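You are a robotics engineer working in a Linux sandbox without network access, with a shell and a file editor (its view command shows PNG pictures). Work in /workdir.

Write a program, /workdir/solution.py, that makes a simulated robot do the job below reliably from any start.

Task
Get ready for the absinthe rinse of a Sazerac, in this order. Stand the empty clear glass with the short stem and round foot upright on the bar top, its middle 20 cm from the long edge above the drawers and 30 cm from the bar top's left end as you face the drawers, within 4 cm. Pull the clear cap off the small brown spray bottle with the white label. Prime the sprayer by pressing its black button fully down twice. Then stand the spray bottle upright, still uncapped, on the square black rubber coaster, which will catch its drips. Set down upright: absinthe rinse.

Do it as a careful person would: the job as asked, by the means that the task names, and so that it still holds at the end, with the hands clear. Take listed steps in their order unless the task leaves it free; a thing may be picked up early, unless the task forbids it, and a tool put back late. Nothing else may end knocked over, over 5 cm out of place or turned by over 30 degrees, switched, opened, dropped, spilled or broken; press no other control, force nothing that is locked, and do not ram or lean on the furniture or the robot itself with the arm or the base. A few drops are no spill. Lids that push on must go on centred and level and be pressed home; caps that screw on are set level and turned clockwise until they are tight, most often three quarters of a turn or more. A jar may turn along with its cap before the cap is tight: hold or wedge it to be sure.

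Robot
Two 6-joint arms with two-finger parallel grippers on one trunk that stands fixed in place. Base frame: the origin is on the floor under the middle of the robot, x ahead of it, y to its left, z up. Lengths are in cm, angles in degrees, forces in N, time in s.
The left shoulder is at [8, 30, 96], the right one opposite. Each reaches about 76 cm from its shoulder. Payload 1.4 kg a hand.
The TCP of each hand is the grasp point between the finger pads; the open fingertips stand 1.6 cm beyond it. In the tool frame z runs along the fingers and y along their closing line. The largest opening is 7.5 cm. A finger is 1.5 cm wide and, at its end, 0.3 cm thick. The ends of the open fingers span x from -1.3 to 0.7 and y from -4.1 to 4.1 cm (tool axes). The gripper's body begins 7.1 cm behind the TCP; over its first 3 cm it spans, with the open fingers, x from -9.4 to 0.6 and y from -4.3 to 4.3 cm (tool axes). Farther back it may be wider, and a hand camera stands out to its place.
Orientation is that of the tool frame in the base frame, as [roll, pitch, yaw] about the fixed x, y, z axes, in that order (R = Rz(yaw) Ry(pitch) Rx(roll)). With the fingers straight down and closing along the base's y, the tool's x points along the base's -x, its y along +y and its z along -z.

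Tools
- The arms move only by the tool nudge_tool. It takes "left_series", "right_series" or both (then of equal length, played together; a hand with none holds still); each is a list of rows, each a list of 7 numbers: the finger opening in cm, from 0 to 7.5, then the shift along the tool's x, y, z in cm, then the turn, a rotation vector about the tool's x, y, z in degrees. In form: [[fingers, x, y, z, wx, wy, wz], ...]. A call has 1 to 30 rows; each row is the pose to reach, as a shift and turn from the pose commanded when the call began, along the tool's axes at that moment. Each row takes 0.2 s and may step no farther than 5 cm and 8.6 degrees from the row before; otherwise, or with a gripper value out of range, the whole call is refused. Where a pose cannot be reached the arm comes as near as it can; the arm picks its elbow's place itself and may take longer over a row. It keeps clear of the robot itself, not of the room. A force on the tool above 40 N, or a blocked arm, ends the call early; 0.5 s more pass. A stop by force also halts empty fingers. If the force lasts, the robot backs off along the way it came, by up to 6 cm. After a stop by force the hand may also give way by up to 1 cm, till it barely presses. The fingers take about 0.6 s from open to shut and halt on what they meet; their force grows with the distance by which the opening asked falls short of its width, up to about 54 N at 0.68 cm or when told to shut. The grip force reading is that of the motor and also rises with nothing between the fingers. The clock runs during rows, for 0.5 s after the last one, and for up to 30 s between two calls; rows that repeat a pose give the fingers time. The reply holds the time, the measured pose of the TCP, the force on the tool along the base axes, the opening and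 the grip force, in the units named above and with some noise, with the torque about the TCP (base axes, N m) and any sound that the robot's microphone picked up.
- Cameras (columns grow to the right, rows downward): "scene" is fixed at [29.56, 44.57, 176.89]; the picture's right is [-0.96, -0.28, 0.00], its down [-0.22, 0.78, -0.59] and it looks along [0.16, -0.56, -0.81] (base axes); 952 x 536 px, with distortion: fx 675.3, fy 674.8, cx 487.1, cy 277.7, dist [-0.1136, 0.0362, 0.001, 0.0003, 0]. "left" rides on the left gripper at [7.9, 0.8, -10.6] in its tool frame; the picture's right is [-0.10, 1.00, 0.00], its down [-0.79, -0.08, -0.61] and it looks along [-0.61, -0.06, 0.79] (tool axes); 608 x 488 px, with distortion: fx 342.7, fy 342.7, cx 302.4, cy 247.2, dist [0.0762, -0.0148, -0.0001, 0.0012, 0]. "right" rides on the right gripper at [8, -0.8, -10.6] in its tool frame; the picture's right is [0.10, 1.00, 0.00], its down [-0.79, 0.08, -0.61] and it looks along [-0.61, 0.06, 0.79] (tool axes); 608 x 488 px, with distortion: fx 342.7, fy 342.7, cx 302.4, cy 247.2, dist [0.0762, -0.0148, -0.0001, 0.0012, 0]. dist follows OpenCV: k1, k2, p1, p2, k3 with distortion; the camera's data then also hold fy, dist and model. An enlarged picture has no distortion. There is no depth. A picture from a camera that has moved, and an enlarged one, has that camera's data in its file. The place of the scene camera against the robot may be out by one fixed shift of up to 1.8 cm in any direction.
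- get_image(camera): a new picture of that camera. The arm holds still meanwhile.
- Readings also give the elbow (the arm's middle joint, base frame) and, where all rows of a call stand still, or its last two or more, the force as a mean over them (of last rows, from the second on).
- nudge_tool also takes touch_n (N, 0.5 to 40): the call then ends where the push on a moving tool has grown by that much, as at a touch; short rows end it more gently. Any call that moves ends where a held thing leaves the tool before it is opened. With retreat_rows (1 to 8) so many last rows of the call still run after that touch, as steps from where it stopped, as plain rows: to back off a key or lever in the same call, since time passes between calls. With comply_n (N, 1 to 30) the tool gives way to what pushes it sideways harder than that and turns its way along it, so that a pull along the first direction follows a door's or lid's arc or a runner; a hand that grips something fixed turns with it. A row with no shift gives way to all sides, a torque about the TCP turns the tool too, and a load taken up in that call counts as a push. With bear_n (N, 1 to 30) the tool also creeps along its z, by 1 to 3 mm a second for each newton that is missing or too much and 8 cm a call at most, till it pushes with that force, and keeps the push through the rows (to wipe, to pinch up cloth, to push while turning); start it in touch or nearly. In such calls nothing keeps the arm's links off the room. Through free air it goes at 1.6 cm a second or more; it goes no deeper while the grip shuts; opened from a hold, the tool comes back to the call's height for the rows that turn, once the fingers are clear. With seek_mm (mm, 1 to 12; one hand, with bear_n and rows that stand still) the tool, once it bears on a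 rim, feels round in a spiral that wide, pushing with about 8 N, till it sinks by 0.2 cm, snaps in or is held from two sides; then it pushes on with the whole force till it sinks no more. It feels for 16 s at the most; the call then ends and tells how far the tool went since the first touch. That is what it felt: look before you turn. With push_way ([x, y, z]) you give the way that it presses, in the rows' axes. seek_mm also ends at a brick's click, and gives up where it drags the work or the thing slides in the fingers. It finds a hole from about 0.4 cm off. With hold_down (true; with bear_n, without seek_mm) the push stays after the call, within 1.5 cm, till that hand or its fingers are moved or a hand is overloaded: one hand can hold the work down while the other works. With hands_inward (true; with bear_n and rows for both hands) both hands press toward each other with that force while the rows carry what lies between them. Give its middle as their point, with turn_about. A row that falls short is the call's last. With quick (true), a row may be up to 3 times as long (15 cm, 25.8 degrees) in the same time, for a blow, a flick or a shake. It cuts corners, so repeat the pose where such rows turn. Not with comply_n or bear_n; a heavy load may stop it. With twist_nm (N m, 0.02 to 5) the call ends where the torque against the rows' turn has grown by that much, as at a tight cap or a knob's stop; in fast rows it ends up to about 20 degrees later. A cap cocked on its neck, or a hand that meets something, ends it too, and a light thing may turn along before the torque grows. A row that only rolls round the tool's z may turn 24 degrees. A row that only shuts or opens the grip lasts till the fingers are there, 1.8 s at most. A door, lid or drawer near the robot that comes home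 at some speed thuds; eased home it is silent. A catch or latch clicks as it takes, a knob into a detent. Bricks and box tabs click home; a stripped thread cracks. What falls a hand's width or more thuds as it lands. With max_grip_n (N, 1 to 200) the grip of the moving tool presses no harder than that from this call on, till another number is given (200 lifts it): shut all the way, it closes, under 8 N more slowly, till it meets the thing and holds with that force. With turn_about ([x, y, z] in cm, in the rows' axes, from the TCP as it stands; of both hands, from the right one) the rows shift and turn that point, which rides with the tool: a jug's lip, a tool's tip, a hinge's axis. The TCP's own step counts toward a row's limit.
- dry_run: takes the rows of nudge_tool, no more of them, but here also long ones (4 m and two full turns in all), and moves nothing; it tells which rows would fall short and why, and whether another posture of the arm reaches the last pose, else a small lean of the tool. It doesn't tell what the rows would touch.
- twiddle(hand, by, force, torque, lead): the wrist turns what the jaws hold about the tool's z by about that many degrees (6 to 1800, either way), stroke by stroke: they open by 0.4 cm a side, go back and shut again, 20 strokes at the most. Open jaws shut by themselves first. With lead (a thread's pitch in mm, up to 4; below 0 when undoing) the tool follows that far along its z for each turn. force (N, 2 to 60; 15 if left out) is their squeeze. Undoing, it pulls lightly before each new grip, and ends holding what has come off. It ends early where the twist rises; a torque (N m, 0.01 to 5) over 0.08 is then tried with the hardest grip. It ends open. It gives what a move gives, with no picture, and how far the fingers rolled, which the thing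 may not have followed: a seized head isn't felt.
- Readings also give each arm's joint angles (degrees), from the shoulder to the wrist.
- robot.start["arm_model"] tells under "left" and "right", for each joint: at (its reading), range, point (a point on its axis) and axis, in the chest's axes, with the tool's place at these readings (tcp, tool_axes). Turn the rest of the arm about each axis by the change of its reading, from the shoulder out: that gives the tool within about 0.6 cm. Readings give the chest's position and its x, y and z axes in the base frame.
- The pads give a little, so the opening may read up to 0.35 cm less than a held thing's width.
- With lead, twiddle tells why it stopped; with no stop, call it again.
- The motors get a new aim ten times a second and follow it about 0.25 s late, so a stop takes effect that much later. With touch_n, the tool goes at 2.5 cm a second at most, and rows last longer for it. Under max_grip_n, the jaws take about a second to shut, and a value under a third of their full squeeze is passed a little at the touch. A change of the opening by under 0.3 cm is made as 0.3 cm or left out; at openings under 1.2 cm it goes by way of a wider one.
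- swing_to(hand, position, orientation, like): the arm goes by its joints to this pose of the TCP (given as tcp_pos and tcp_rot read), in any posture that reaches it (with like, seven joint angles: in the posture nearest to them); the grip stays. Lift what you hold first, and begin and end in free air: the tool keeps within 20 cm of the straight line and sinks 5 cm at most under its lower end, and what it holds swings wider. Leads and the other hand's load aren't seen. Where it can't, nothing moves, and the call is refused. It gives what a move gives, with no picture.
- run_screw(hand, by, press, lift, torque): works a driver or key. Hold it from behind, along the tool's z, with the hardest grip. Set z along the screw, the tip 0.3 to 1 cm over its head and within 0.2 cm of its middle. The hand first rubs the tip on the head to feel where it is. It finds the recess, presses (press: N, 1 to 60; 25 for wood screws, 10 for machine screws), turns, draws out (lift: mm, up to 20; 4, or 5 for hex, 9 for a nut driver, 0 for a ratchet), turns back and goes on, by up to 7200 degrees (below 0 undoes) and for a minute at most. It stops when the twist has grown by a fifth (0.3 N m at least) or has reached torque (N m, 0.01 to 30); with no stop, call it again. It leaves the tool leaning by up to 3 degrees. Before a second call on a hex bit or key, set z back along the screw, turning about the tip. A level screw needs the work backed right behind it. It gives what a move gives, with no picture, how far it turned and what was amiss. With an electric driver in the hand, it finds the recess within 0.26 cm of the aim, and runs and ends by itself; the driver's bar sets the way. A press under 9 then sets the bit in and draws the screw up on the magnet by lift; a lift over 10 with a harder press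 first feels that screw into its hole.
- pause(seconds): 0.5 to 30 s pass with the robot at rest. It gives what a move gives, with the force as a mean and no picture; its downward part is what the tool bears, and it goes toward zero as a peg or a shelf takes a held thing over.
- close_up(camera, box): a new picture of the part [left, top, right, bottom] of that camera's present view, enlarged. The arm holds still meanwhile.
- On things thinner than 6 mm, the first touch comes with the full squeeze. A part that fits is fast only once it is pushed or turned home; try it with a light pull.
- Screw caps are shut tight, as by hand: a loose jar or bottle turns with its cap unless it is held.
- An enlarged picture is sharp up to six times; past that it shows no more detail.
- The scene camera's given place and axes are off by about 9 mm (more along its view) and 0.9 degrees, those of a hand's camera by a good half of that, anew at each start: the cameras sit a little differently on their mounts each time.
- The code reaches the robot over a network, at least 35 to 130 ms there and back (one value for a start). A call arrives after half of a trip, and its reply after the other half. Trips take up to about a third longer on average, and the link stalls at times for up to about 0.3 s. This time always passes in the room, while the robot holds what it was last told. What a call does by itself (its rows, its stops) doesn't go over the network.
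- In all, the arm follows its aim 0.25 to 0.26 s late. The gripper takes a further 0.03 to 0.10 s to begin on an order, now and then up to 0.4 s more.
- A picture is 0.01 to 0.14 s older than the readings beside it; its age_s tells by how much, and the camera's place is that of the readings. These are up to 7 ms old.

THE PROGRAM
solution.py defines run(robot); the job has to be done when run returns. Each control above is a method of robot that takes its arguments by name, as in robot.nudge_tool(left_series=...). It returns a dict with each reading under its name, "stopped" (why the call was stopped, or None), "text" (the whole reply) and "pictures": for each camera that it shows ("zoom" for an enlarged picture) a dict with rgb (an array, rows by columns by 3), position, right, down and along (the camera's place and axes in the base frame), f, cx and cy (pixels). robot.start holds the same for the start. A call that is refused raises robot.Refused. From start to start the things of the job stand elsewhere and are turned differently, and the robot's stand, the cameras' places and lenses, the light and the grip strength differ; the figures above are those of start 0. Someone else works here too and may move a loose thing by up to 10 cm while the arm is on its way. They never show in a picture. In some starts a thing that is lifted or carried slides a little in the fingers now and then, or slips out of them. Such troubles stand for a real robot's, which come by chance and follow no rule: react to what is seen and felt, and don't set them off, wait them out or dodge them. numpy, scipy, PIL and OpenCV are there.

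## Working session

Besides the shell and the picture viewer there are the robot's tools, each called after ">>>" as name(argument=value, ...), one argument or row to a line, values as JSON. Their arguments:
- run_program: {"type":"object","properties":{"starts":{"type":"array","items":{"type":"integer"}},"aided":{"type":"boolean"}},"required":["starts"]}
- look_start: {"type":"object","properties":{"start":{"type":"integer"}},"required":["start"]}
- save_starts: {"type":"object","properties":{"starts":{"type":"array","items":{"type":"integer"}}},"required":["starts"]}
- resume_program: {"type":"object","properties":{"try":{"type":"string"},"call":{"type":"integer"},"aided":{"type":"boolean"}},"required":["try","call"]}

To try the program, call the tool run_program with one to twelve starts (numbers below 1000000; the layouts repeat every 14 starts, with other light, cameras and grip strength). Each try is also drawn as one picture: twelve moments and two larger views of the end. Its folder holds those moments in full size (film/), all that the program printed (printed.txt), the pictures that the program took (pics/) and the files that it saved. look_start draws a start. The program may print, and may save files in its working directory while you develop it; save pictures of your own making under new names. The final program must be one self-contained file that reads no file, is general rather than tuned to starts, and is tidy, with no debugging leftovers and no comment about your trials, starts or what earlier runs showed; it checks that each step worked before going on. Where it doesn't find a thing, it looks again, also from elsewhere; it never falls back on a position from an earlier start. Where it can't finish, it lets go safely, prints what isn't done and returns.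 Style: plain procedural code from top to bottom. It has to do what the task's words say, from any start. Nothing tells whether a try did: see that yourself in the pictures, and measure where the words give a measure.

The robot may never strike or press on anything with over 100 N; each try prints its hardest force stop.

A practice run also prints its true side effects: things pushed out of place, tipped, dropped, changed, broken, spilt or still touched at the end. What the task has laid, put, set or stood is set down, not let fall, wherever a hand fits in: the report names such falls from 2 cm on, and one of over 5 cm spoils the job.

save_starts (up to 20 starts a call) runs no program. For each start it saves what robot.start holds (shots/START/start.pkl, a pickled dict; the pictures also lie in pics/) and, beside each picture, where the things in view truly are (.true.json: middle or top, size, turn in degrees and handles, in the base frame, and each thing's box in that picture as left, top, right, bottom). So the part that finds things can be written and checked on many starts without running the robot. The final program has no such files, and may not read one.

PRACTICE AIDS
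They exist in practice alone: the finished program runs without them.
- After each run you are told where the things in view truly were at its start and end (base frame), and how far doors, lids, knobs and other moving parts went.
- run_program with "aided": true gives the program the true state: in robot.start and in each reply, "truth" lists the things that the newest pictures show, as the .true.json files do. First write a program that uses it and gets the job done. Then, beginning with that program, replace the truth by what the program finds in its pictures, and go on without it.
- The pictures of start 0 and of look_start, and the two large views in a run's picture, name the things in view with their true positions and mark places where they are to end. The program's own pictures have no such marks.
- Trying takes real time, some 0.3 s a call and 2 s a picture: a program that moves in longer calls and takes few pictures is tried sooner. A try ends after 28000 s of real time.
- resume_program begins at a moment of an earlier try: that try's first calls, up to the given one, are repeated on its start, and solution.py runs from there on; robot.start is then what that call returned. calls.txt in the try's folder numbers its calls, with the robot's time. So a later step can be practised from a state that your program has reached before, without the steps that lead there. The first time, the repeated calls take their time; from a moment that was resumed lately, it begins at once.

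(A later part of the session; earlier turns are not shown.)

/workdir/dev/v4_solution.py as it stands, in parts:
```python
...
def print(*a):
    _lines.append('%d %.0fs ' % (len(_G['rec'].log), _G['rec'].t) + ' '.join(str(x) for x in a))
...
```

>>> run_program(
  starts=[124,125,126,127,128,129,130,131,132,133,134,135],
)

```text
start 124: the program ran to its end; ended at 377 s after 248 calls; force stops 0; side effects: none; picture: runs/030_start124/film.png
truly, at the start (base frame, cm): footed glass middle [71.9, -13.9, 98.8], turned 35.0 degrees; bar top top [74.8, -25.0, 93.0], turned -90.0 degrees; absinthe atomiser middle [53.1, -2.1, 98.2], turned 126.0 degrees; atomiser button middle [53.1, -2.1, 104.3], slid to -0.0 (shut 0.0, open 0.4); rubber coaster middle [53.9, -11.3, 93.2], turned 101.0 degrees; atomiser cap middle [53.1, -2.1, 104.1], turned 126.0 degrees
truly, at the end (base frame, cm): footed glass middle [57.4, 5.7, 98.8], turned 66.0 degrees; bar top top [74.8, -25.0, 93.0], turned -90.0 degrees; absinthe atomiser middle [53.2, -12.1, 98.7], turned 115.0 degrees; atomiser button middle [53.2, -12.1, 104.7], slid to -0.0 (shut 0.0, open 0.4); rubber coaster middle [53.9, -11.3, 93.2], turned 101.0 degrees; atomiser cap middle [53.7, 26.2, 94.1], turned -139.0 degrees
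truly, parts that move: atomiser button slides from 0 (shut) to 4 (open) mm: -0 at the start, -0 to 4 on the way, -0 at the end; top left bar cupboard drawer slides from 0 (shut) to 455 (open) mm: 0 at the start, 0 to 0 on the way, 0 at the end; right bar cupboard drawer slides from 0 (shut) to 455 (open) mm: 0 at the start, 0 to 0 on the way, 0 at the end; second left bar cupboard drawer slides from 0 (shut) to 455 (open) mm: 0 at the start, 0 to 0 on the way, 0 at the end
Done.

start 125: the program ran to its end; ended at 477 s after 310 calls; force stops 0; side effects: none; picture: runs/030_start125/film.png
truly, at the start (base frame, cm): footed glass middle [68.4, -3.8, 98.8], turned -118.0 degrees; bar top top [69.8, 0.0, 93.0], turned -90.0 degrees; absinthe atomiser middle [63.4, 20.9, 98.2], turned 125.0 degrees; atomiser button middle [63.4, 20.9, 104.3], slid to -0.0 (shut 0.0, open 0.4); rubber coaster middle [46.5, 3.1, 93.2], turned -88.0 degrees; atomiser cap middle [63.4, 20.9, 104.1], turned 125.0 degrees; top left bar cupboard drawer middle [57.1, 30.0, 77.7], slid to 0.0 (shut 0.0, open 45.5)
truly, at the end (base frame, cm): footed glass middle [52.3, 31.3, 98.8], turned -51.0 degrees; bar top top [69.8, 0.0, 93.0], turned -90.0 degrees; absinthe atomiser middle [46.0, 3.5, 98.7], turned 66.0 degrees; atomiser button middle [46.0, 3.5, 104.7], slid to -0.0 (shut 0.0, open 0.4); rubber coaster middle [46.5, 3.1, 93.2], turned -88.0 degrees; atomiser cap middle [51.7, -24.2, 94.1], turned -11.0 degrees
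truly, parts that move: atomiser button slides from 0 (shut) to 4 (open) mm: -0 at the start, -0 to 4 on the way, -0 at the end; top left bar cupboard drawer slides from 0 (shut) to 455 (open) mm: 0 at the start, 0 to 0 on the way, 0 at the end; right bar cupboard drawer slides from 0 (shut) to 455 (open) mm: 0 at the start, 0 to 0 on the way, 0 at the end; gift box lid turns from 0 (shut) to 170 (open) degrees: -0 at the start, -0 to -0 on the way, -0 at the end
Beginning the step anew: something has been moved.
Beginning the step anew: the robot stopped in row 7 (left hand): the held thing left the tool; the commanded pose is now the measured one.
Done.

start 126: the program ran to its end; ended at 347 s after 222 calls; force stops 0; side effects: none; picture: runs/030_start126/film.png
truly, at the start (base frame, cm): footed glass middle [66.8, -8.4, 98.8], turned 116.0 degrees; bar top top [74.8, -10.0, 93.0], turned -90.0 degrees; absinthe atomiser middle [47.6, 6.7, 98.2], turned -47.0 degrees; atomiser button middle [47.6, 6.7, 104.3], slid to -0.0 (shut 0.0, open 0.4); rubber coaster middle [43.5, -9.6, 93.2], turned 52.0 degrees; atomiser cap middle [47.6, 6.7, 104.1], turned -47.0 degrees; top left bar cupboard drawer middle [62.1, 20.0, 77.7], slid to 0.0 (shut 0.0, open 45.5)
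truly, at the end (base frame, cm): footed glass middle [57.4, 21.6, 98.8], turned 159.0 degrees; bar top top [74.8, -10.0, 93.0], turned -90.0 degrees; absinthe atomiser middle [43.2, -9.2, 98.7], turned -85.0 degrees; atomiser button middle [43.2, -9.2, 104.7], slid to -0.0 (shut 0.0, open 0.4); rubber coaster middle [43.5, -9.6, 93.2], turned 52.0 degrees; atomiser cap middle [44.8, 19.5, 94.1], turned 46.0 degrees
truly, parts that move: atomiser button slides from 0 (shut) to 4 (open) mm: -0 at the start, -0 to 4 on the way, -0 at the end; top left bar cupboard drawer slides from 0 (shut) to 455 (open) mm: 0 at the start, 0 to 0 on the way, 0 at the end; right bar cupboard drawer slides from 0 (shut) to 455 (open) mm: 0 at the start, 0 to 0 on the way, 0 at the end
Done.

start 127: the program ran to its end; ended at 361 s after 245 calls; force stops 0; side effects: none; picture: runs/030_start127/film.png
truly, at the start (base frame, cm): footed glass middle [61.6, 0.0, 98.8], turned -18.0 degrees; bar top top [74.8, -5.0, 93.0], turned -90.0 degrees; absinthe atomiser middle [53.9, 18.3, 98.2], turned -97.0 degrees; atomiser button middle [53.9, 18.3, 104.3], slid to -0.0 (shut 0.0, open 0.4); rubber coaster middle [44.9, 0.1, 93.2], turned 14.0 degrees; atomiser cap middle [53.9, 18.3, 104.1], turned -97.0 degrees; top left bar cupboard drawer middle [62.1, 25.0, 77.7], slid to 0.0 (shut 0.0, open 45.5)
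truly, at the end (base frame, cm): footed glass middle [57.3, 26.8, 98.8], turned -73.0 degrees; bar top top [74.8, -5.0, 93.0], turned -90.0 degrees; absinthe atomiser middle [44.9, 0.1, 98.7], turned -124.0 degrees; atomiser button middle [44.9, 0.1, 104.7], slid to -0.0 (shut 0.0, open 0.4); rubber coaster middle [44.9, 0.1, 93.2], turned 14.0 degrees; atomiser cap middle [47.2, 32.4, 94.1], turned -70.0 degrees
truly, parts that move: atomiser button slides from 0 (shut) to 4 (open) mm: -0 at the start, -0 to 4 on the way, -0 at the end; top left bar cupboard drawer slides from 0 (shut) to 455 (open) mm: 0 at the start, 0 to 0 on the way, 0 at the end; right bar cupboard drawer slides from 0 (shut) to 455 (open) mm: 0 at the start, 0 to 0 on the way, 0 at the end
Done.

start 128: the program ran to its end; ended at 361 s after 231 calls; force stops 0; side effects: none; picture: runs/030_start128/film.png
truly, at the start (base frame, cm): footed glass middle [74.0, 4.7, 98.8], turned -138.0 degrees; bar top top [69.8, 0.0, 93.0], turned -90.0 degrees; absinthe atomiser middle [62.0, 22.1, 98.2], turned -119.0 degrees; atomiser button middle [62.0, 22.1, 104.3], slid to -0.0 (shut 0.0, open 0.4); rubber coaster middle [51.0, 3.9, 93.2], turned -31.0 degrees; atomiser cap middle [62.0, 22.1, 104.1], turned -119.0 degrees; top left bar cupboard drawer middle [57.1, 30.0, 77.7], slid to 0.0 (shut 0.0, open 45.5)
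truly, at the end (base frame, cm): footed glass middle [52.7, 31.0, 98.8], turned -87.0 degrees; bar top top [69.8, 0.0, 93.0], turned -90.0 degrees; absinthe atomiser middle [50.5, 3.8, 98.7], turned -168.0 degrees; atomiser button middle [50.5, 3.8, 104.7], slid to -0.0 (shut 0.0, open 0.4); rubber coaster middle [51.0, 3.9, 93.2], turned -31.0 degrees; atomiser cap middle [46.5, 19.3, 94.1], turned -89.0 degrees
truly, parts that move: atomiser button slides from 0 (shut) to 4 (open) mm: -0 at the start, -0 to 4 on the way, -0 at the end; top left bar cupboard drawer slides from 0 (shut) to 455 (open) mm: 0 at the start, 0 to 0 on the way, 0 at the end; right bar cupboard drawer slides from 0 (shut) to 455 (open) mm: 0 at the start, 0 to 0 on the way, 0 at the end
Done.

start 129: the program ran to its end; ended at 392 s after 254 calls; force stops 0; side effects: none; picture: runs/030_start129/film.png
truly, at the start (base frame, cm): footed glass middle [57.7, -43.2, 98.8], turned 69.0 degrees; bar top top [74.8, -35.0, 93.0], turned -90.0 degrees; absinthe atomiser middle [52.7, -10.9, 98.2], turned 115.0 degrees; atomiser button middle [52.7, -10.9, 104.3], slid to -0.0 (shut 0.0, open 0.4); rubber coaster middle [56.3, -30.5, 93.2], turned 21.0 degrees; atomiser cap middle [52.7, -10.9, 104.1], turned 115.0 degrees
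truly, at the end (base frame, cm): footed glass middle [57.3, -3.9, 98.8], turned 90.0 degrees; bar top top [74.8, -35.0, 93.0], turned -90.0 degrees; absinthe atomiser middle [56.0, -30.5, 98.7], turned 91.0 degrees; atomiser button middle [56.0, -30.5, 104.7], slid to -0.0 (shut 0.0, open 0.4); rubber coaster middle [56.3, -30.5, 93.2], turned 21.0 degrees; atomiser cap middle [48.7, 22.5, 94.1], turned -157.0 degrees
truly, parts that move: atomiser button slides from 0 (shut) to 4 (open) mm: -0 at the start, -0 to 4 on the way, -0 at the end; top left bar cupboard drawer slides from 0 (shut) to 455 (open) mm: 0 at the start, 0 to 0 on the way, 0 at the end
Beginning the step anew: the right hand does not see the glass from the side where it should be.
Done.

start 130: the program ran to its end; ended at 354 s after 235 calls; force stops 0; side effects: none; picture: runs/030_start130/film.png
truly, at the start (base frame, cm): footed glass middle [50.8, -25.9, 98.8], turned -56.0 degrees; bar top top [69.8, -20.0, 93.0], turned -90.0 degrees; absinthe atomiser middle [67.1, -13.0, 98.2], turned -10.0 degrees; atomiser button middle [67.1, -13.0, 104.3], slid to -0.0 (shut 0.0, open 0.4); rubber coaster middle [38.9, -11.7, 93.2], turned -22.0 degrees; top left bar cupboard drawer middle [57.1, 10.0, 77.7], slid to 0.0 (shut 0.0, open 45.5); right bar cupboard drawer middle [57.1, -50.0, 77.7], slid to 0.0 (shut 0.0, open 45.5)
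truly, at the end (base frame, cm): footed glass middle [52.7, 11.5, 98.8], turned 9.0 degrees; bar top top [69.8, -20.0, 93.0], turned -90.0 degrees; absinthe atomiser middle [38.6, -10.8, 98.7], turned -34.0 degrees; atomiser button middle [38.6, -10.8, 104.7], slid to -0.0 (shut 0.0, open 0.4); rubber coaster middle [38.9, -11.7, 93.2], turned -22.0 degrees; atomiser cap middle [44.4, 19.7, 94.1], turned 60.0 degrees
truly, parts that move: atomiser button slides from 0 (shut) to 4 (open) mm: -0 at the start, -0 to 4 on the way, -0 at the end; top left bar cupboard drawer slides from 0 (shut) to 455 (open) mm: 0 at the start, 0 to 0 on the way, 0 at the end; right bar cupboard drawer slides from 0 (shut) to 455 (open) mm: 0 at the start, 0 to 0 on the way, 0 at the end
Done.

start 131: the program ran to its end; ended at 373 s after 248 calls; force stops 0; side effects: none; picture: runs/030_start131/film.png
truly, at the start (base frame, cm): footed glass middle [66.8, -3.3, 98.8], turned 110.0 degrees; bar top top [69.8, -10.0, 93.0], turned -90.0 degrees; absinthe atomiser middle [61.4, 17.1, 98.2], turned 19.0 degrees; atomiser button middle [61.4, 17.1, 104.3], slid to -0.0 (shut 0.0, open 0.4); rubber coaster middle [41.7, -5.3, 93.2], turned 178.0 degrees; atomiser cap middle [61.4, 17.1, 104.1], turned 19.0 degrees; top left bar cupboard drawer middle [57.1, 20.0, 77.7], slid to 0.0 (shut 0.0, open 45.5); right bar cupboard drawer middle [57.1, -40.0, 77.7], slid to 0.0 (shut 0.0, open 45.5)
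truly, at the end (base frame, cm): footed glass middle [51.8, 21.4, 98.8], turned 98.0 degrees; bar top top [69.8, -10.0, 93.0], turned -90.0 degrees; absinthe atomiser middle [40.9, -5.0, 98.7], turned -14.0 degrees; atomiser button middle [40.9, -5.0, 104.7], slid to -0.0 (shut 0.0, open 0.4); rubber coaster middle [41.7, -5.3, 93.2], turned 178.0 degrees; atomiser cap middle [49.4, -32.6, 94.1], turned -92.0 degrees
truly, parts that move: atomiser button slides from 0 (shut) to 4 (open) mm: -0 at the start, -0 to 4 on the way, -0 at the end; top left bar cupboard drawer slides from 0 (shut) to 455 (open) mm: 0 at the start, 0 to 0 on the way, 0 at the end; right bar cupboard drawer slides from 0 (shut) to 455 (open) mm: 0 at the start, 0 to 0 on the way, 0 at the end
Done.

start 132: the program ran to its end; ended at 462 s after 323 calls; force stops 0; side effects: none; picture: runs/030_start132/film.png
truly, at the start (base frame, cm): footed glass middle [73.6, -5.5, 98.8], turned -172.0 degrees; bar top top [84.8, -15.0, 93.0], turned -90.0 degrees; absinthe atomiser middle [57.9, 4.2, 98.2], turned -127.0 degrees; atomiser button middle [57.9, 4.2, 104.3], slid to -0.0 (shut 0.0, open 0.4); rubber coaster middle [57.8, -8.5, 93.2], turned 118.0 degrees; atomiser cap middle [57.9, 4.2, 104.1], turned -127.0 degrees; top left bar cupboard drawer middle [72.1, 15.0, 77.7], slid to 0.0 (shut 0.0, open 45.5); second left bar cupboard drawer middle [72.1, 15.0, 63.4], slid to 0.0 (shut 0.0, open 45.5)
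truly, at the end (base frame, cm): footed glass middle [66.9, 15.9, 98.8], turned -154.0 degrees; bar top top [84.8, -15.0, 93.0], turned -90.0 degrees; absinthe atomiser middle [57.8, -8.5, 98.7], turned -138.0 degrees; atomiser button middle [57.8, -8.5, 104.7], slid to -0.0 (shut 0.0, open 0.4); rubber coaster middle [57.8, -8.5, 93.2], turned 118.0 degrees; atomiser cap middle [56.7, 25.9, 94.1], turned -53.0 degrees
truly, parts that move: atomiser button slides from 0 (shut) to 4 (open) mm: -0 at the start, -0 to 4 on the way, -0 at the end; top left bar cupboard drawer slides from 0 (shut) to 455 (open) mm: 0 at the start, 0 to 0 on the way, 0 at the end; second left bar cupboard drawer slides from 0 (shut) to 455 (open) mm: 0 at the start, 0 to 0 on the way, 0 at the end; right bar cupboard drawer slides from 0 (shut) to 455 (open) mm: 0 at the start, 0 to 0 on the way, 0 at the end
Done.

start 133: the program ran to its end; ended at 370 s after 239 calls; force stops 0; side effects: none; picture: runs/030_start133/film.png
truly, at the start (base frame, cm): footed glass middle [66.5, -11.0, 98.8], turned 172.0 degrees; bar top top [74.8, -15.0, 93.0], turned -90.0 degrees; absinthe atomiser middle [53.3, -1.0, 98.2], turned 172.0 degrees; atomiser button middle [53.3, -1.0, 104.3], slid to -0.0 (shut 0.0, open 0.4); rubber coaster middle [49.7, -15.9, 93.2], turned -117.0 degrees; atomiser cap middle [53.3, -1.0, 104.1], turned 172.0 degrees; top left bar cupboard drawer middle [62.1, 15.0, 77.7], slid to 0.0 (shut 0.0, open 45.5)
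truly, at the end (base frame, cm): footed glass middle [57.2, 16.2, 98.8], turned 166.0 degrees; bar top top [74.8, -15.0, 93.0], turned -90.0 degrees; absinthe atomiser middle [49.6, -15.2, 98.7], turned 161.0 degrees; atomiser button middle [49.6, -15.2, 104.7], slid to -0.0 (shut 0.0, open 0.4); rubber coaster middle [49.7, -15.9, 93.2], turned -117.0 degrees
truly, parts that move: atomiser button slides from 0 (shut) to 4 (open) mm: -0 at the start, -0 to 4 on the way, -0 at the end; top left bar cupboard drawer slides from 0 (shut) to 455 (open) mm: 0 at the start, 0 to 0 on the way, 0 at the end; right bar cupboard drawer slides from 0 (shut) to 455 (open) mm: 0 at the start, 0 to 0 on the way, 0 at the end
Done.

start 134: the program ran to its end; ended at 382 s after 246 calls; force stops 0; side effects: none; picture: runs/030_start134/film.png
truly, at the start (base frame, cm): footed glass middle [63.5, 3.7, 98.8], turned -40.0 degrees; bar top top [69.8, 0.0, 93.0], turned -90.0 degrees; absinthe atomiser middle [68.2, 14.5, 98.2], turned 124.0 degrees; atomiser button middle [68.2, 14.5, 104.3], slid to -0.0 (shut 0.0, open 0.4); rubber coaster middle [44.9, 2.0, 93.2], turned -11.0 degrees; top left bar cupboard drawer middle [57.1, 30.0, 77.7], slid to 0.0 (shut 0.0, open 45.5); atomiser cap middle [68.2, 14.5, 104.1], turned 124.0 degrees; right bar cupboard drawer middle [57.1, -30.0, 77.7], slid to 0.0 (shut 0.0, open 45.5)
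truly, at the end (base frame, cm): footed glass middle [52.2, 30.8, 98.8], turned -33.0 degrees; bar top top [69.8, 0.0, 93.0], turned -90.0 degrees; absinthe atomiser middle [44.1, 2.1, 98.7], turned 102.0 degrees; atomiser button middle [44.1, 2.1, 104.7], slid to -0.0 (shut 0.0, open 0.4); rubber coaster middle [44.9, 2.0, 93.2], turned -11.0 degrees; atomiser cap middle [50.3, -21.6, 94.1], turned 28.0 degrees
truly, parts that move: atomiser button slides from 0 (shut) to 4 (open) mm: -0 at the start, -0 to 4 on the way, -0 at the end; top left bar cupboard drawer slides from 0 (shut) to 455 (open) mm: 0 at the start, 0 to 0 on the way, 0 at the end; right bar cupboard drawer slides from 0 (shut) to 455 (open) mm: 0 at the start, 0 to 0 on the way, 0 at the end
Beginning the step anew: the left hand does not see the glass from the side where it should be.
Done.

start 135: the program ran to its end; ended at 339 s after 231 calls; force stops 0; side effects: none; picture: runs/030_start135/film.png
truly, at the start (base frame, cm): footed glass middle [59.3, 14.7, 98.8], turned -143.0 degrees; bar top top [69.8, 10.0, 93.0], turned -90.0 degrees; absinthe atomiser middle [62.4, 33.6, 98.2], turned -66.0 degrees; atomiser button middle [62.4, 33.6, 104.3], slid to -0.0 (shut 0.0, open 0.4); rubber coaster middle [45.9, 1.2, 93.2], turned 39.0 degrees; atomiser cap middle [62.4, 33.6, 104.1], turned -66.0 degrees; top left bar cupboard drawer middle [57.1, 40.0, 77.7], slid to 0.0 (shut 0.0, open 45.5)
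truly, at the end (base frame, cm): footed glass middle [52.5, 40.7, 98.8], turned -109.0 degrees; bar top top [69.8, 10.0, 93.0], turned -90.0 degrees; absinthe atomiser middle [45.9, 1.4, 98.7], turned -115.0 degrees; atomiser button middle [45.9, 1.4, 104.7], slid to -0.0 (shut 0.0, open 0.4); rubber coaster middle [45.9, 1.2, 93.2], turned 39.0 degrees; atomiser cap middle [46.5, 28.8, 94.1], turned -27.0 degrees
truly, parts that move: atomiser button slides from 0 (shut) to 4 (open) mm: -0 at the start, -0 to 4 on the way, -0 at the end; top left bar cupboard drawer slides from 0 (shut) to 455 (open) mm: 0 at the start, 0 to 0 on the way, 0 at the end; right bar cupboard drawer slides from 0 (shut) to 455 (open) mm: 0 at the start, 0 to 0 on the way, 0 at the end; second left bar cupboard drawer slides from 0 (shut) to 455 (open) mm: 0 at the start, 0 to 0 on the way, 0 at the end
Done.
```

```bash
cd /workdir; cmp solution.py runs/030_start124/solution.py && cat src/*.py | cmp - solution.py && echo "same file"; python3 - <<'E'
import numpy as np
# start: glass end, bar top centre, bottle end, coaster end (from the run report)
R={124:((57.4,5.7),(74.8,-25),(53.2,-12.1),(53.9,-11.3)),125:((52.3,31.3),(69.8,0),(46,3.5),(46.5,3.1)),126:((57.4,21.6),(74.8,-10),(43.2,-9.2),(43.5,-9.6)),
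127:((57.3,26.8),(74.8,-5),(44.9,.1),(44.9,.1)),128:((52.7,31),(69.8,0),(50.5,3.8),(51,3.9)),129:((57.3,-3.9),(74.8,-35),(56,-30.5),(56.3,-30.5)),
130:((52.7,11.5),(69.8,-20),(38.6,-10.8),(38.9,-11.7)),131:((51.8,21.4),(69.8,-10),(40.9,-5),(41.7,-5.3)),132:((66.9,15.9),(84.8,-15),(57.8,-8.5),(57.8,-8.5)),
133:((57.2,16.2),(74.8,-15),(49.6,-15.2),(49.7,-15.9)),134:((52.2,30.8),(69.8,0),(44.1,2.1),(44.9,2)),135:((52.5,40.7),(69.8,10),(45.9,1.4),(45.9,1.2))}
for k,(g,b,a,c) in R.items(): print(k,'glass off %.1f'%np.linalg.norm(np.subtract(g,b)-(-18,33)),'bottle off %.1f'%np.linalg.norm(np.subtract(a,c)))
E
for r in 125 129 134; do echo == $r; cat runs/030_start$r/printed.txt; done; grep -n "left the tool" runs/030_start125/calls.txt | cut -c1-200; head -3 runs/030_start125/calls.txt | cut -c1-160; ls runs/030_start125/film
```

```text
same file
124 glass off 2.4 bottle off 1.1
125 glass off 1.8 bottle off 0.6
126 glass off 1.5 bottle off 0.5
127 glass off 1.3 bottle off 0.0
128 glass off 2.2 bottle off 0.5
129 glass off 2.0 bottle off 0.3
130 glass off 1.7 bottle off 0.9
131 glass off 1.6 bottle off 0.9
132 glass off 2.1 bottle off 0.0
133 glass off 1.8 bottle off 0.7
134 glass off 2.2 bottle off 0.8
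135 glass off 2.4 bottle off 0.2
== 125
Beginning the step anew: something has been moved.
Beginning the step anew: the robot stopped in row 7 (left hand): the held thing left the tool; the commanded pose is now the measured one.
Done.
== 129
Beginning the step anew: the right hand does not see the glass from the side where it should be.
Done.
== 134
Beginning the step anew: the left hand does not see the glass from the side where it should be.
Done.
1 0.8 s swing_to
2 3.0 s nudge_tool
3 3.7 s swing_to
00_0s.png
01_26s.png
02_58s.png
03_81s.png
04_104s.png
05_134s.png
06_169s.png
07_215s.png
08_269s.png
09_319s.png
10_395s.png
11_477s.png
```

View /workdir/runs/030_start125/film.png

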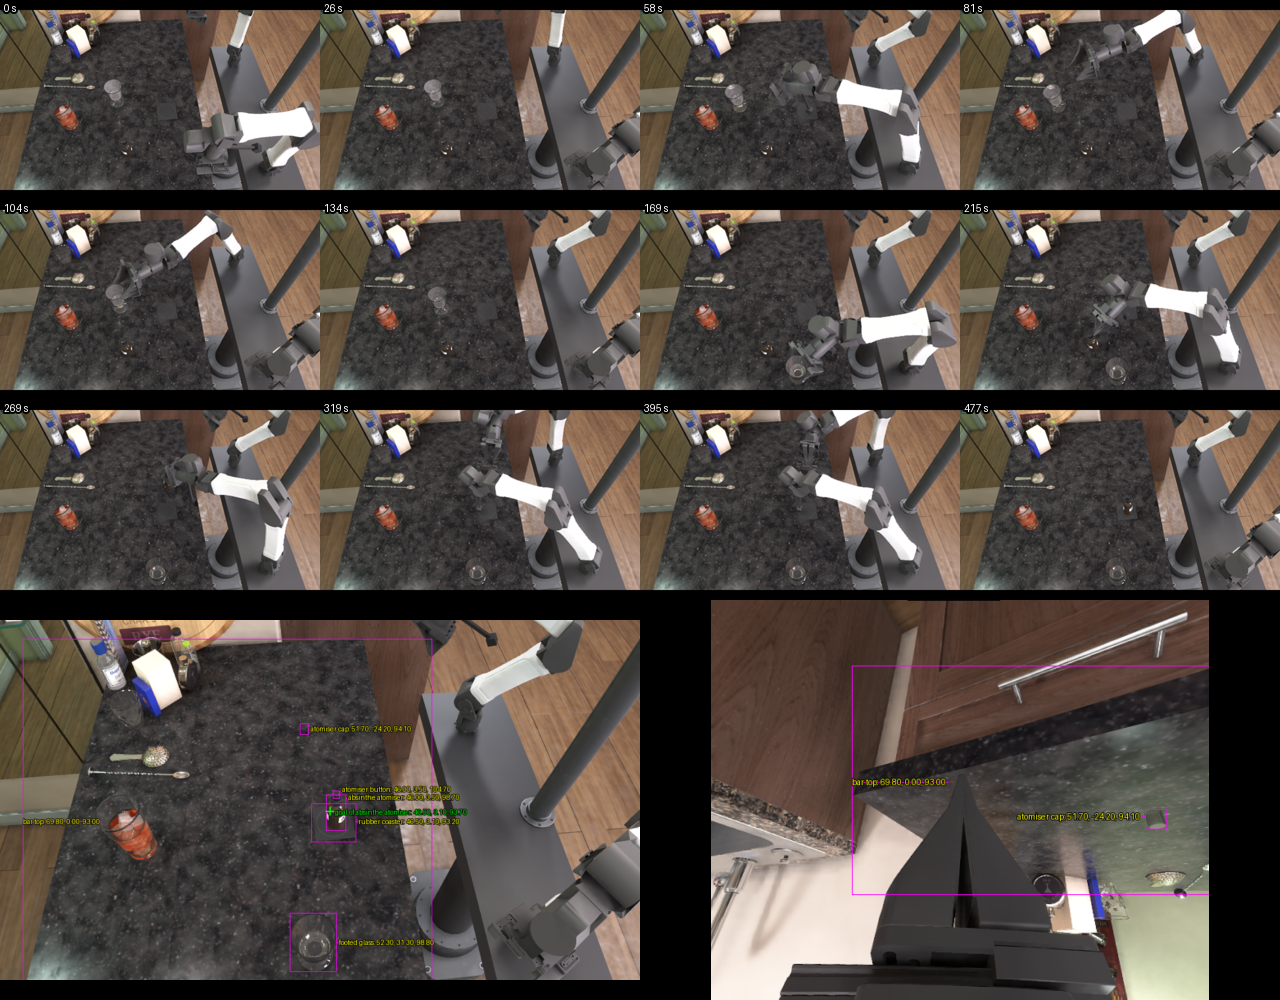

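```bash
cd /workdir && for r in 125 129 134; do echo == $r; ls runs/030_start$r/pics/*.png | xargs -n1 basename | sed 's/.png//' | tr '\n' ' ' | cut -c1-1100; echo; done; awk '$2>205 && $2<275' runs/030_start125/calls.txt | tr '\n' ';' | sed 's/nudge_tool/n/g' | cut -c1-900
```

```text
== 125
000_left 000_right 000_scene 006_zoom 007_zoom 008_zoom 009_zoom 012_left 015_left 017_left 019_left 024_right 027_right 030_right 032_right 035_zoom 036_zoom 037_zoom 038_zoom 042_zoom 045_zoom 049_zoom 053_zoom 056_zoom 057_zoom 059_right 064_right 068_right 073_zoom 074_right 078_right 094_zoom 098_zoom 100_zoom 101_zoom 104_left 107_left 110_left 114_zoom 115_left 118_zoom 119_left 121_zoom 122_left 124_zoom 125_left 129_left 139_zoom 143_zoom 145_zoom 146_zoom 148_left 151_left 154_left 158_zoom 159_left 170_zoom 174_zoom 176_zoom 177_zoom 179_left 186_left 188_left 192_zoom 193_left 195_zoom 197_left 199_zoom 200_left 202_zoom 203_left 207_left 216_zoom 220_zoom 222_zoom 223_zoom 224_left 226_left 233_left 235_left 240_zoom 243_right 245_right 274_zoom 276_right 279_right 318_zoom 322_zoom 324_zoom 325_zoom 327_left 329_left 331_left 335_zoom 336_left 338_zoom 339_left 342_left 351_zoom 

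== 129
000_left 000_right 000_scene 006_zoom 007_zoom 008_zoom 009_zoom 012_left 015_left 017_left 019_left 024_right 027_right 030_right 032_right 035_zoom 036_zoom 037_zoom 038_zoom 042_zoom 045_zoom 046_zoom 048_right 053_right 056_right 061_zoom 062_right 065_zoom 066_right 068_zoom 069_right 072_right 082_zoom 086_zoom 088_zoom 090_zoom 092_right 096_zoom 100_zoom 102_zoom 103_zoom 106_right 108_right 111_right 116_zoom 117_right 119_zoom 120_right 123_zoom 124_right 126_zoom 127_right 129_zoom 130_right 133_right 142_zoom 146_zoom 148_zoom 149_zoom 151_right 158_right 164_right 170_zoom 172_left 174_left 204_zoom 206_left 208_left 246_zoom 249_zoom 251_zoom 252_zoom 254_right 261_right 265_right 269_zoom 270_right 272_zoom 273_right 275_zoom 276_right 279_zoom 280_right 282_right 290_zoom 

== 134
000_left 000_right 000_scene 006_zoom 007_zoom 008_zoom 009_zoom 012_left 015_left 017_left 019_left 024_right 027_right 030_right 032_right 035_zoom 036_zoom 037_zoom 038_zoom 042_zoom 045_zoom 046_zoom 048_left 052_zoom 056_zoom 059_zoom 060_zoom 062_left 069_left 076_left 081_zoom 082_left 085_zoom 086_left 088_zoom 089_left 092_zoom 093_left 095_left 105_zoom 109_zoom 111_zoom 112_zoom 114_left 118_left 120_left 125_zoom 126_left 128_zoom 129_left 131_zoom 132_left 135_zoom 136_left 139_left 149_zoom 152_zoom 155_zoom 156_zoom 158_left 164_left 168_left 174_zoom 176_right 178_right 207_zoom 209_right 212_right 249_zoom 252_zoom 254_zoom 255_zoom 257_left 260_left 262_left 267_zoom 268_left 270_zoom 271_left 273_left 282_zoom 

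129 206.0 s n;130 207.1 s n;131 209.3 s n;132 209.4 s close_up;133 209.7 s get_image;134 212.1 s n;135 212.9 s swing_to;136 214.1 s n;137 215.1 s n;138 216.7 s n;139 219.2 s n;140 221.4 s n;141 222.2 s swing_to;142 225.8 s n;143 225.8 s close_up;144 228.6 s n;145 231.8 s n;146 231.9 s close_up;147 234.8 s n;148 234.8 s close_up;149 235.4 s close_up;150 237.9 s n;151 237.9 s get_image;152 240.4 s n;153 241.2 s n;154 242.0 s n;155 242.7 s n;156 243.5 s n;157 243.6 s get_image;158 245.4 s n;159 245.4 s get_image;160 248.0 s n;161 249.1 s n;162 251.1 s n;163 251.1 s close_up;164 251.5 s get_image;165 253.9 s n;166 253.9 s close_up;167 254.3 s get_image;168 256.9 s n;169 257.0 s close_up;170 257.3 s get_image;171 260.3 s n;172 260.4 s close_up;173 260.8 s get_image;174 265.4 s n;175 266.2 s n;176 266.9 s n;177 267.0 s get_image;178 269.0 s n;179 270.8 s n;180 271.8 s n;181 273.1 s n;
```

```bash
cd /workdir && python3 - <<'E'
import cv2,glob,numpy as np
rows=[]
for r in (129,134):
    fs=sorted(glob.glob(f'runs/030_start{r}/film/*.png'))[1:4]; row=[]
    for f in fs:
        im=cv2.resize(cv2.imread(f),(480,270),interpolation=cv2.INTER_AREA); im=(255*(im/255.)**.75).astype(np.uint8)
        cv2.putText(im,f'{r} '+f.split('_')[-1][:-4],(5,20),0,.6,(0,255,255),2); row.append(im)
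    rows.append(np.hstack(row))
cv2.imwrite('pics/a.png',np.vstack(rows))
E
```

```text
(no output)
```

View /workdir/pics/a.png

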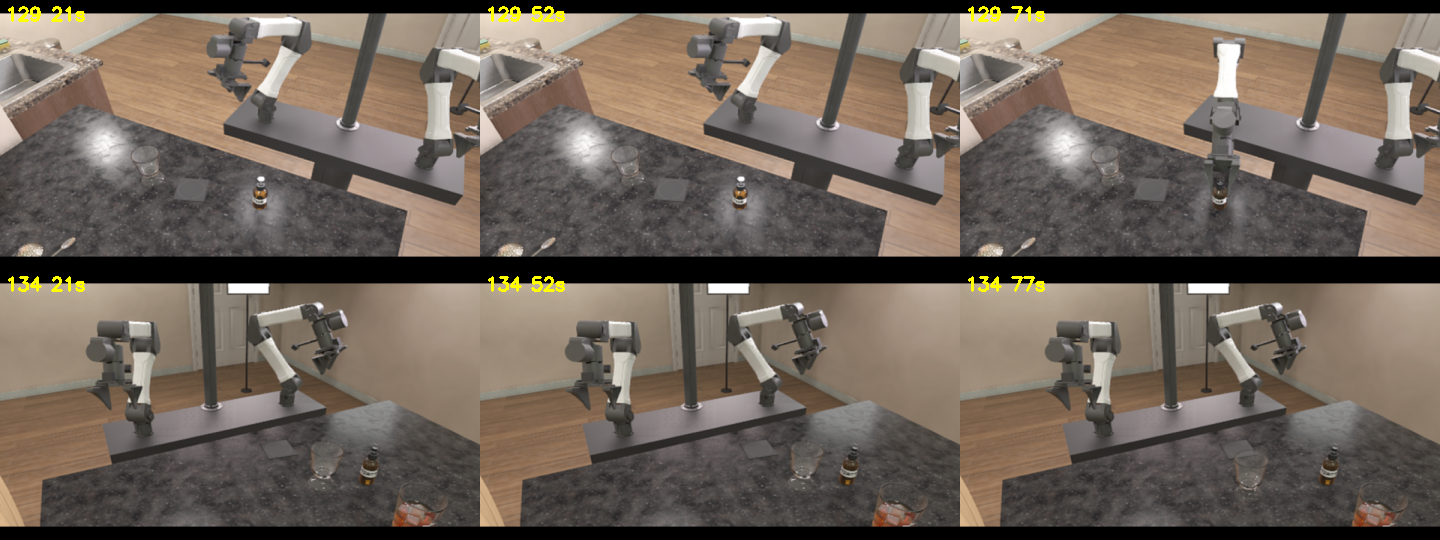

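```bash
cd /workdir && python3 - <<'E'
import cv2,numpy as np
def g(r,n,flip=False):
    im=cv2.imread(f'runs/030_start{r}/pics/{n}.png'); im=im[::-1,::-1] if flip else im
    im=cv2.resize(np.ascontiguousarray(im),(460,290),interpolation=cv2.INTER_AREA); im=(255*(im/255.)**.75).astype(np.uint8)
    cv2.putText(im,f'{r} {n}',(5,20),0,.6,(0,255,255),2); return im
cv2.imwrite('pics/a.png',np.vstack([np.hstack([g(129,'082_zoom'),g(129,'092_right',1),g(129,'096_zoom')]),np.hstack([g(125,'159_left',1),g(125,'170_zoom'),g(125,'179_left',1)])]))
E
```

```text
(no output)
```

View /workdir/pics/a.png

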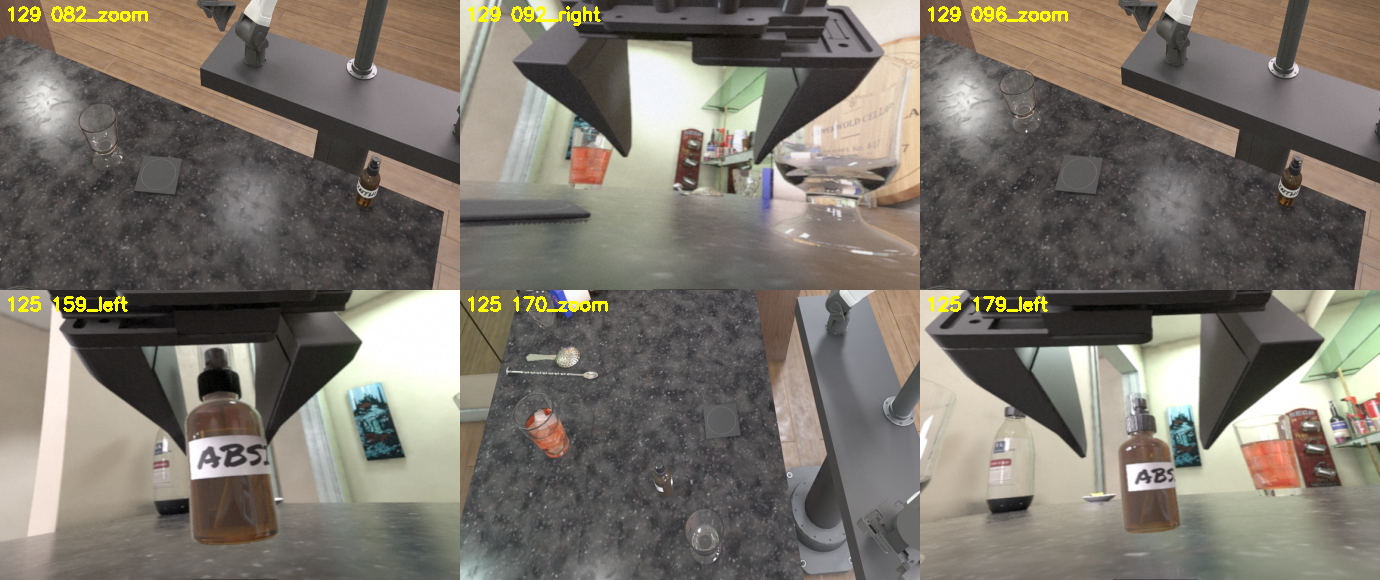

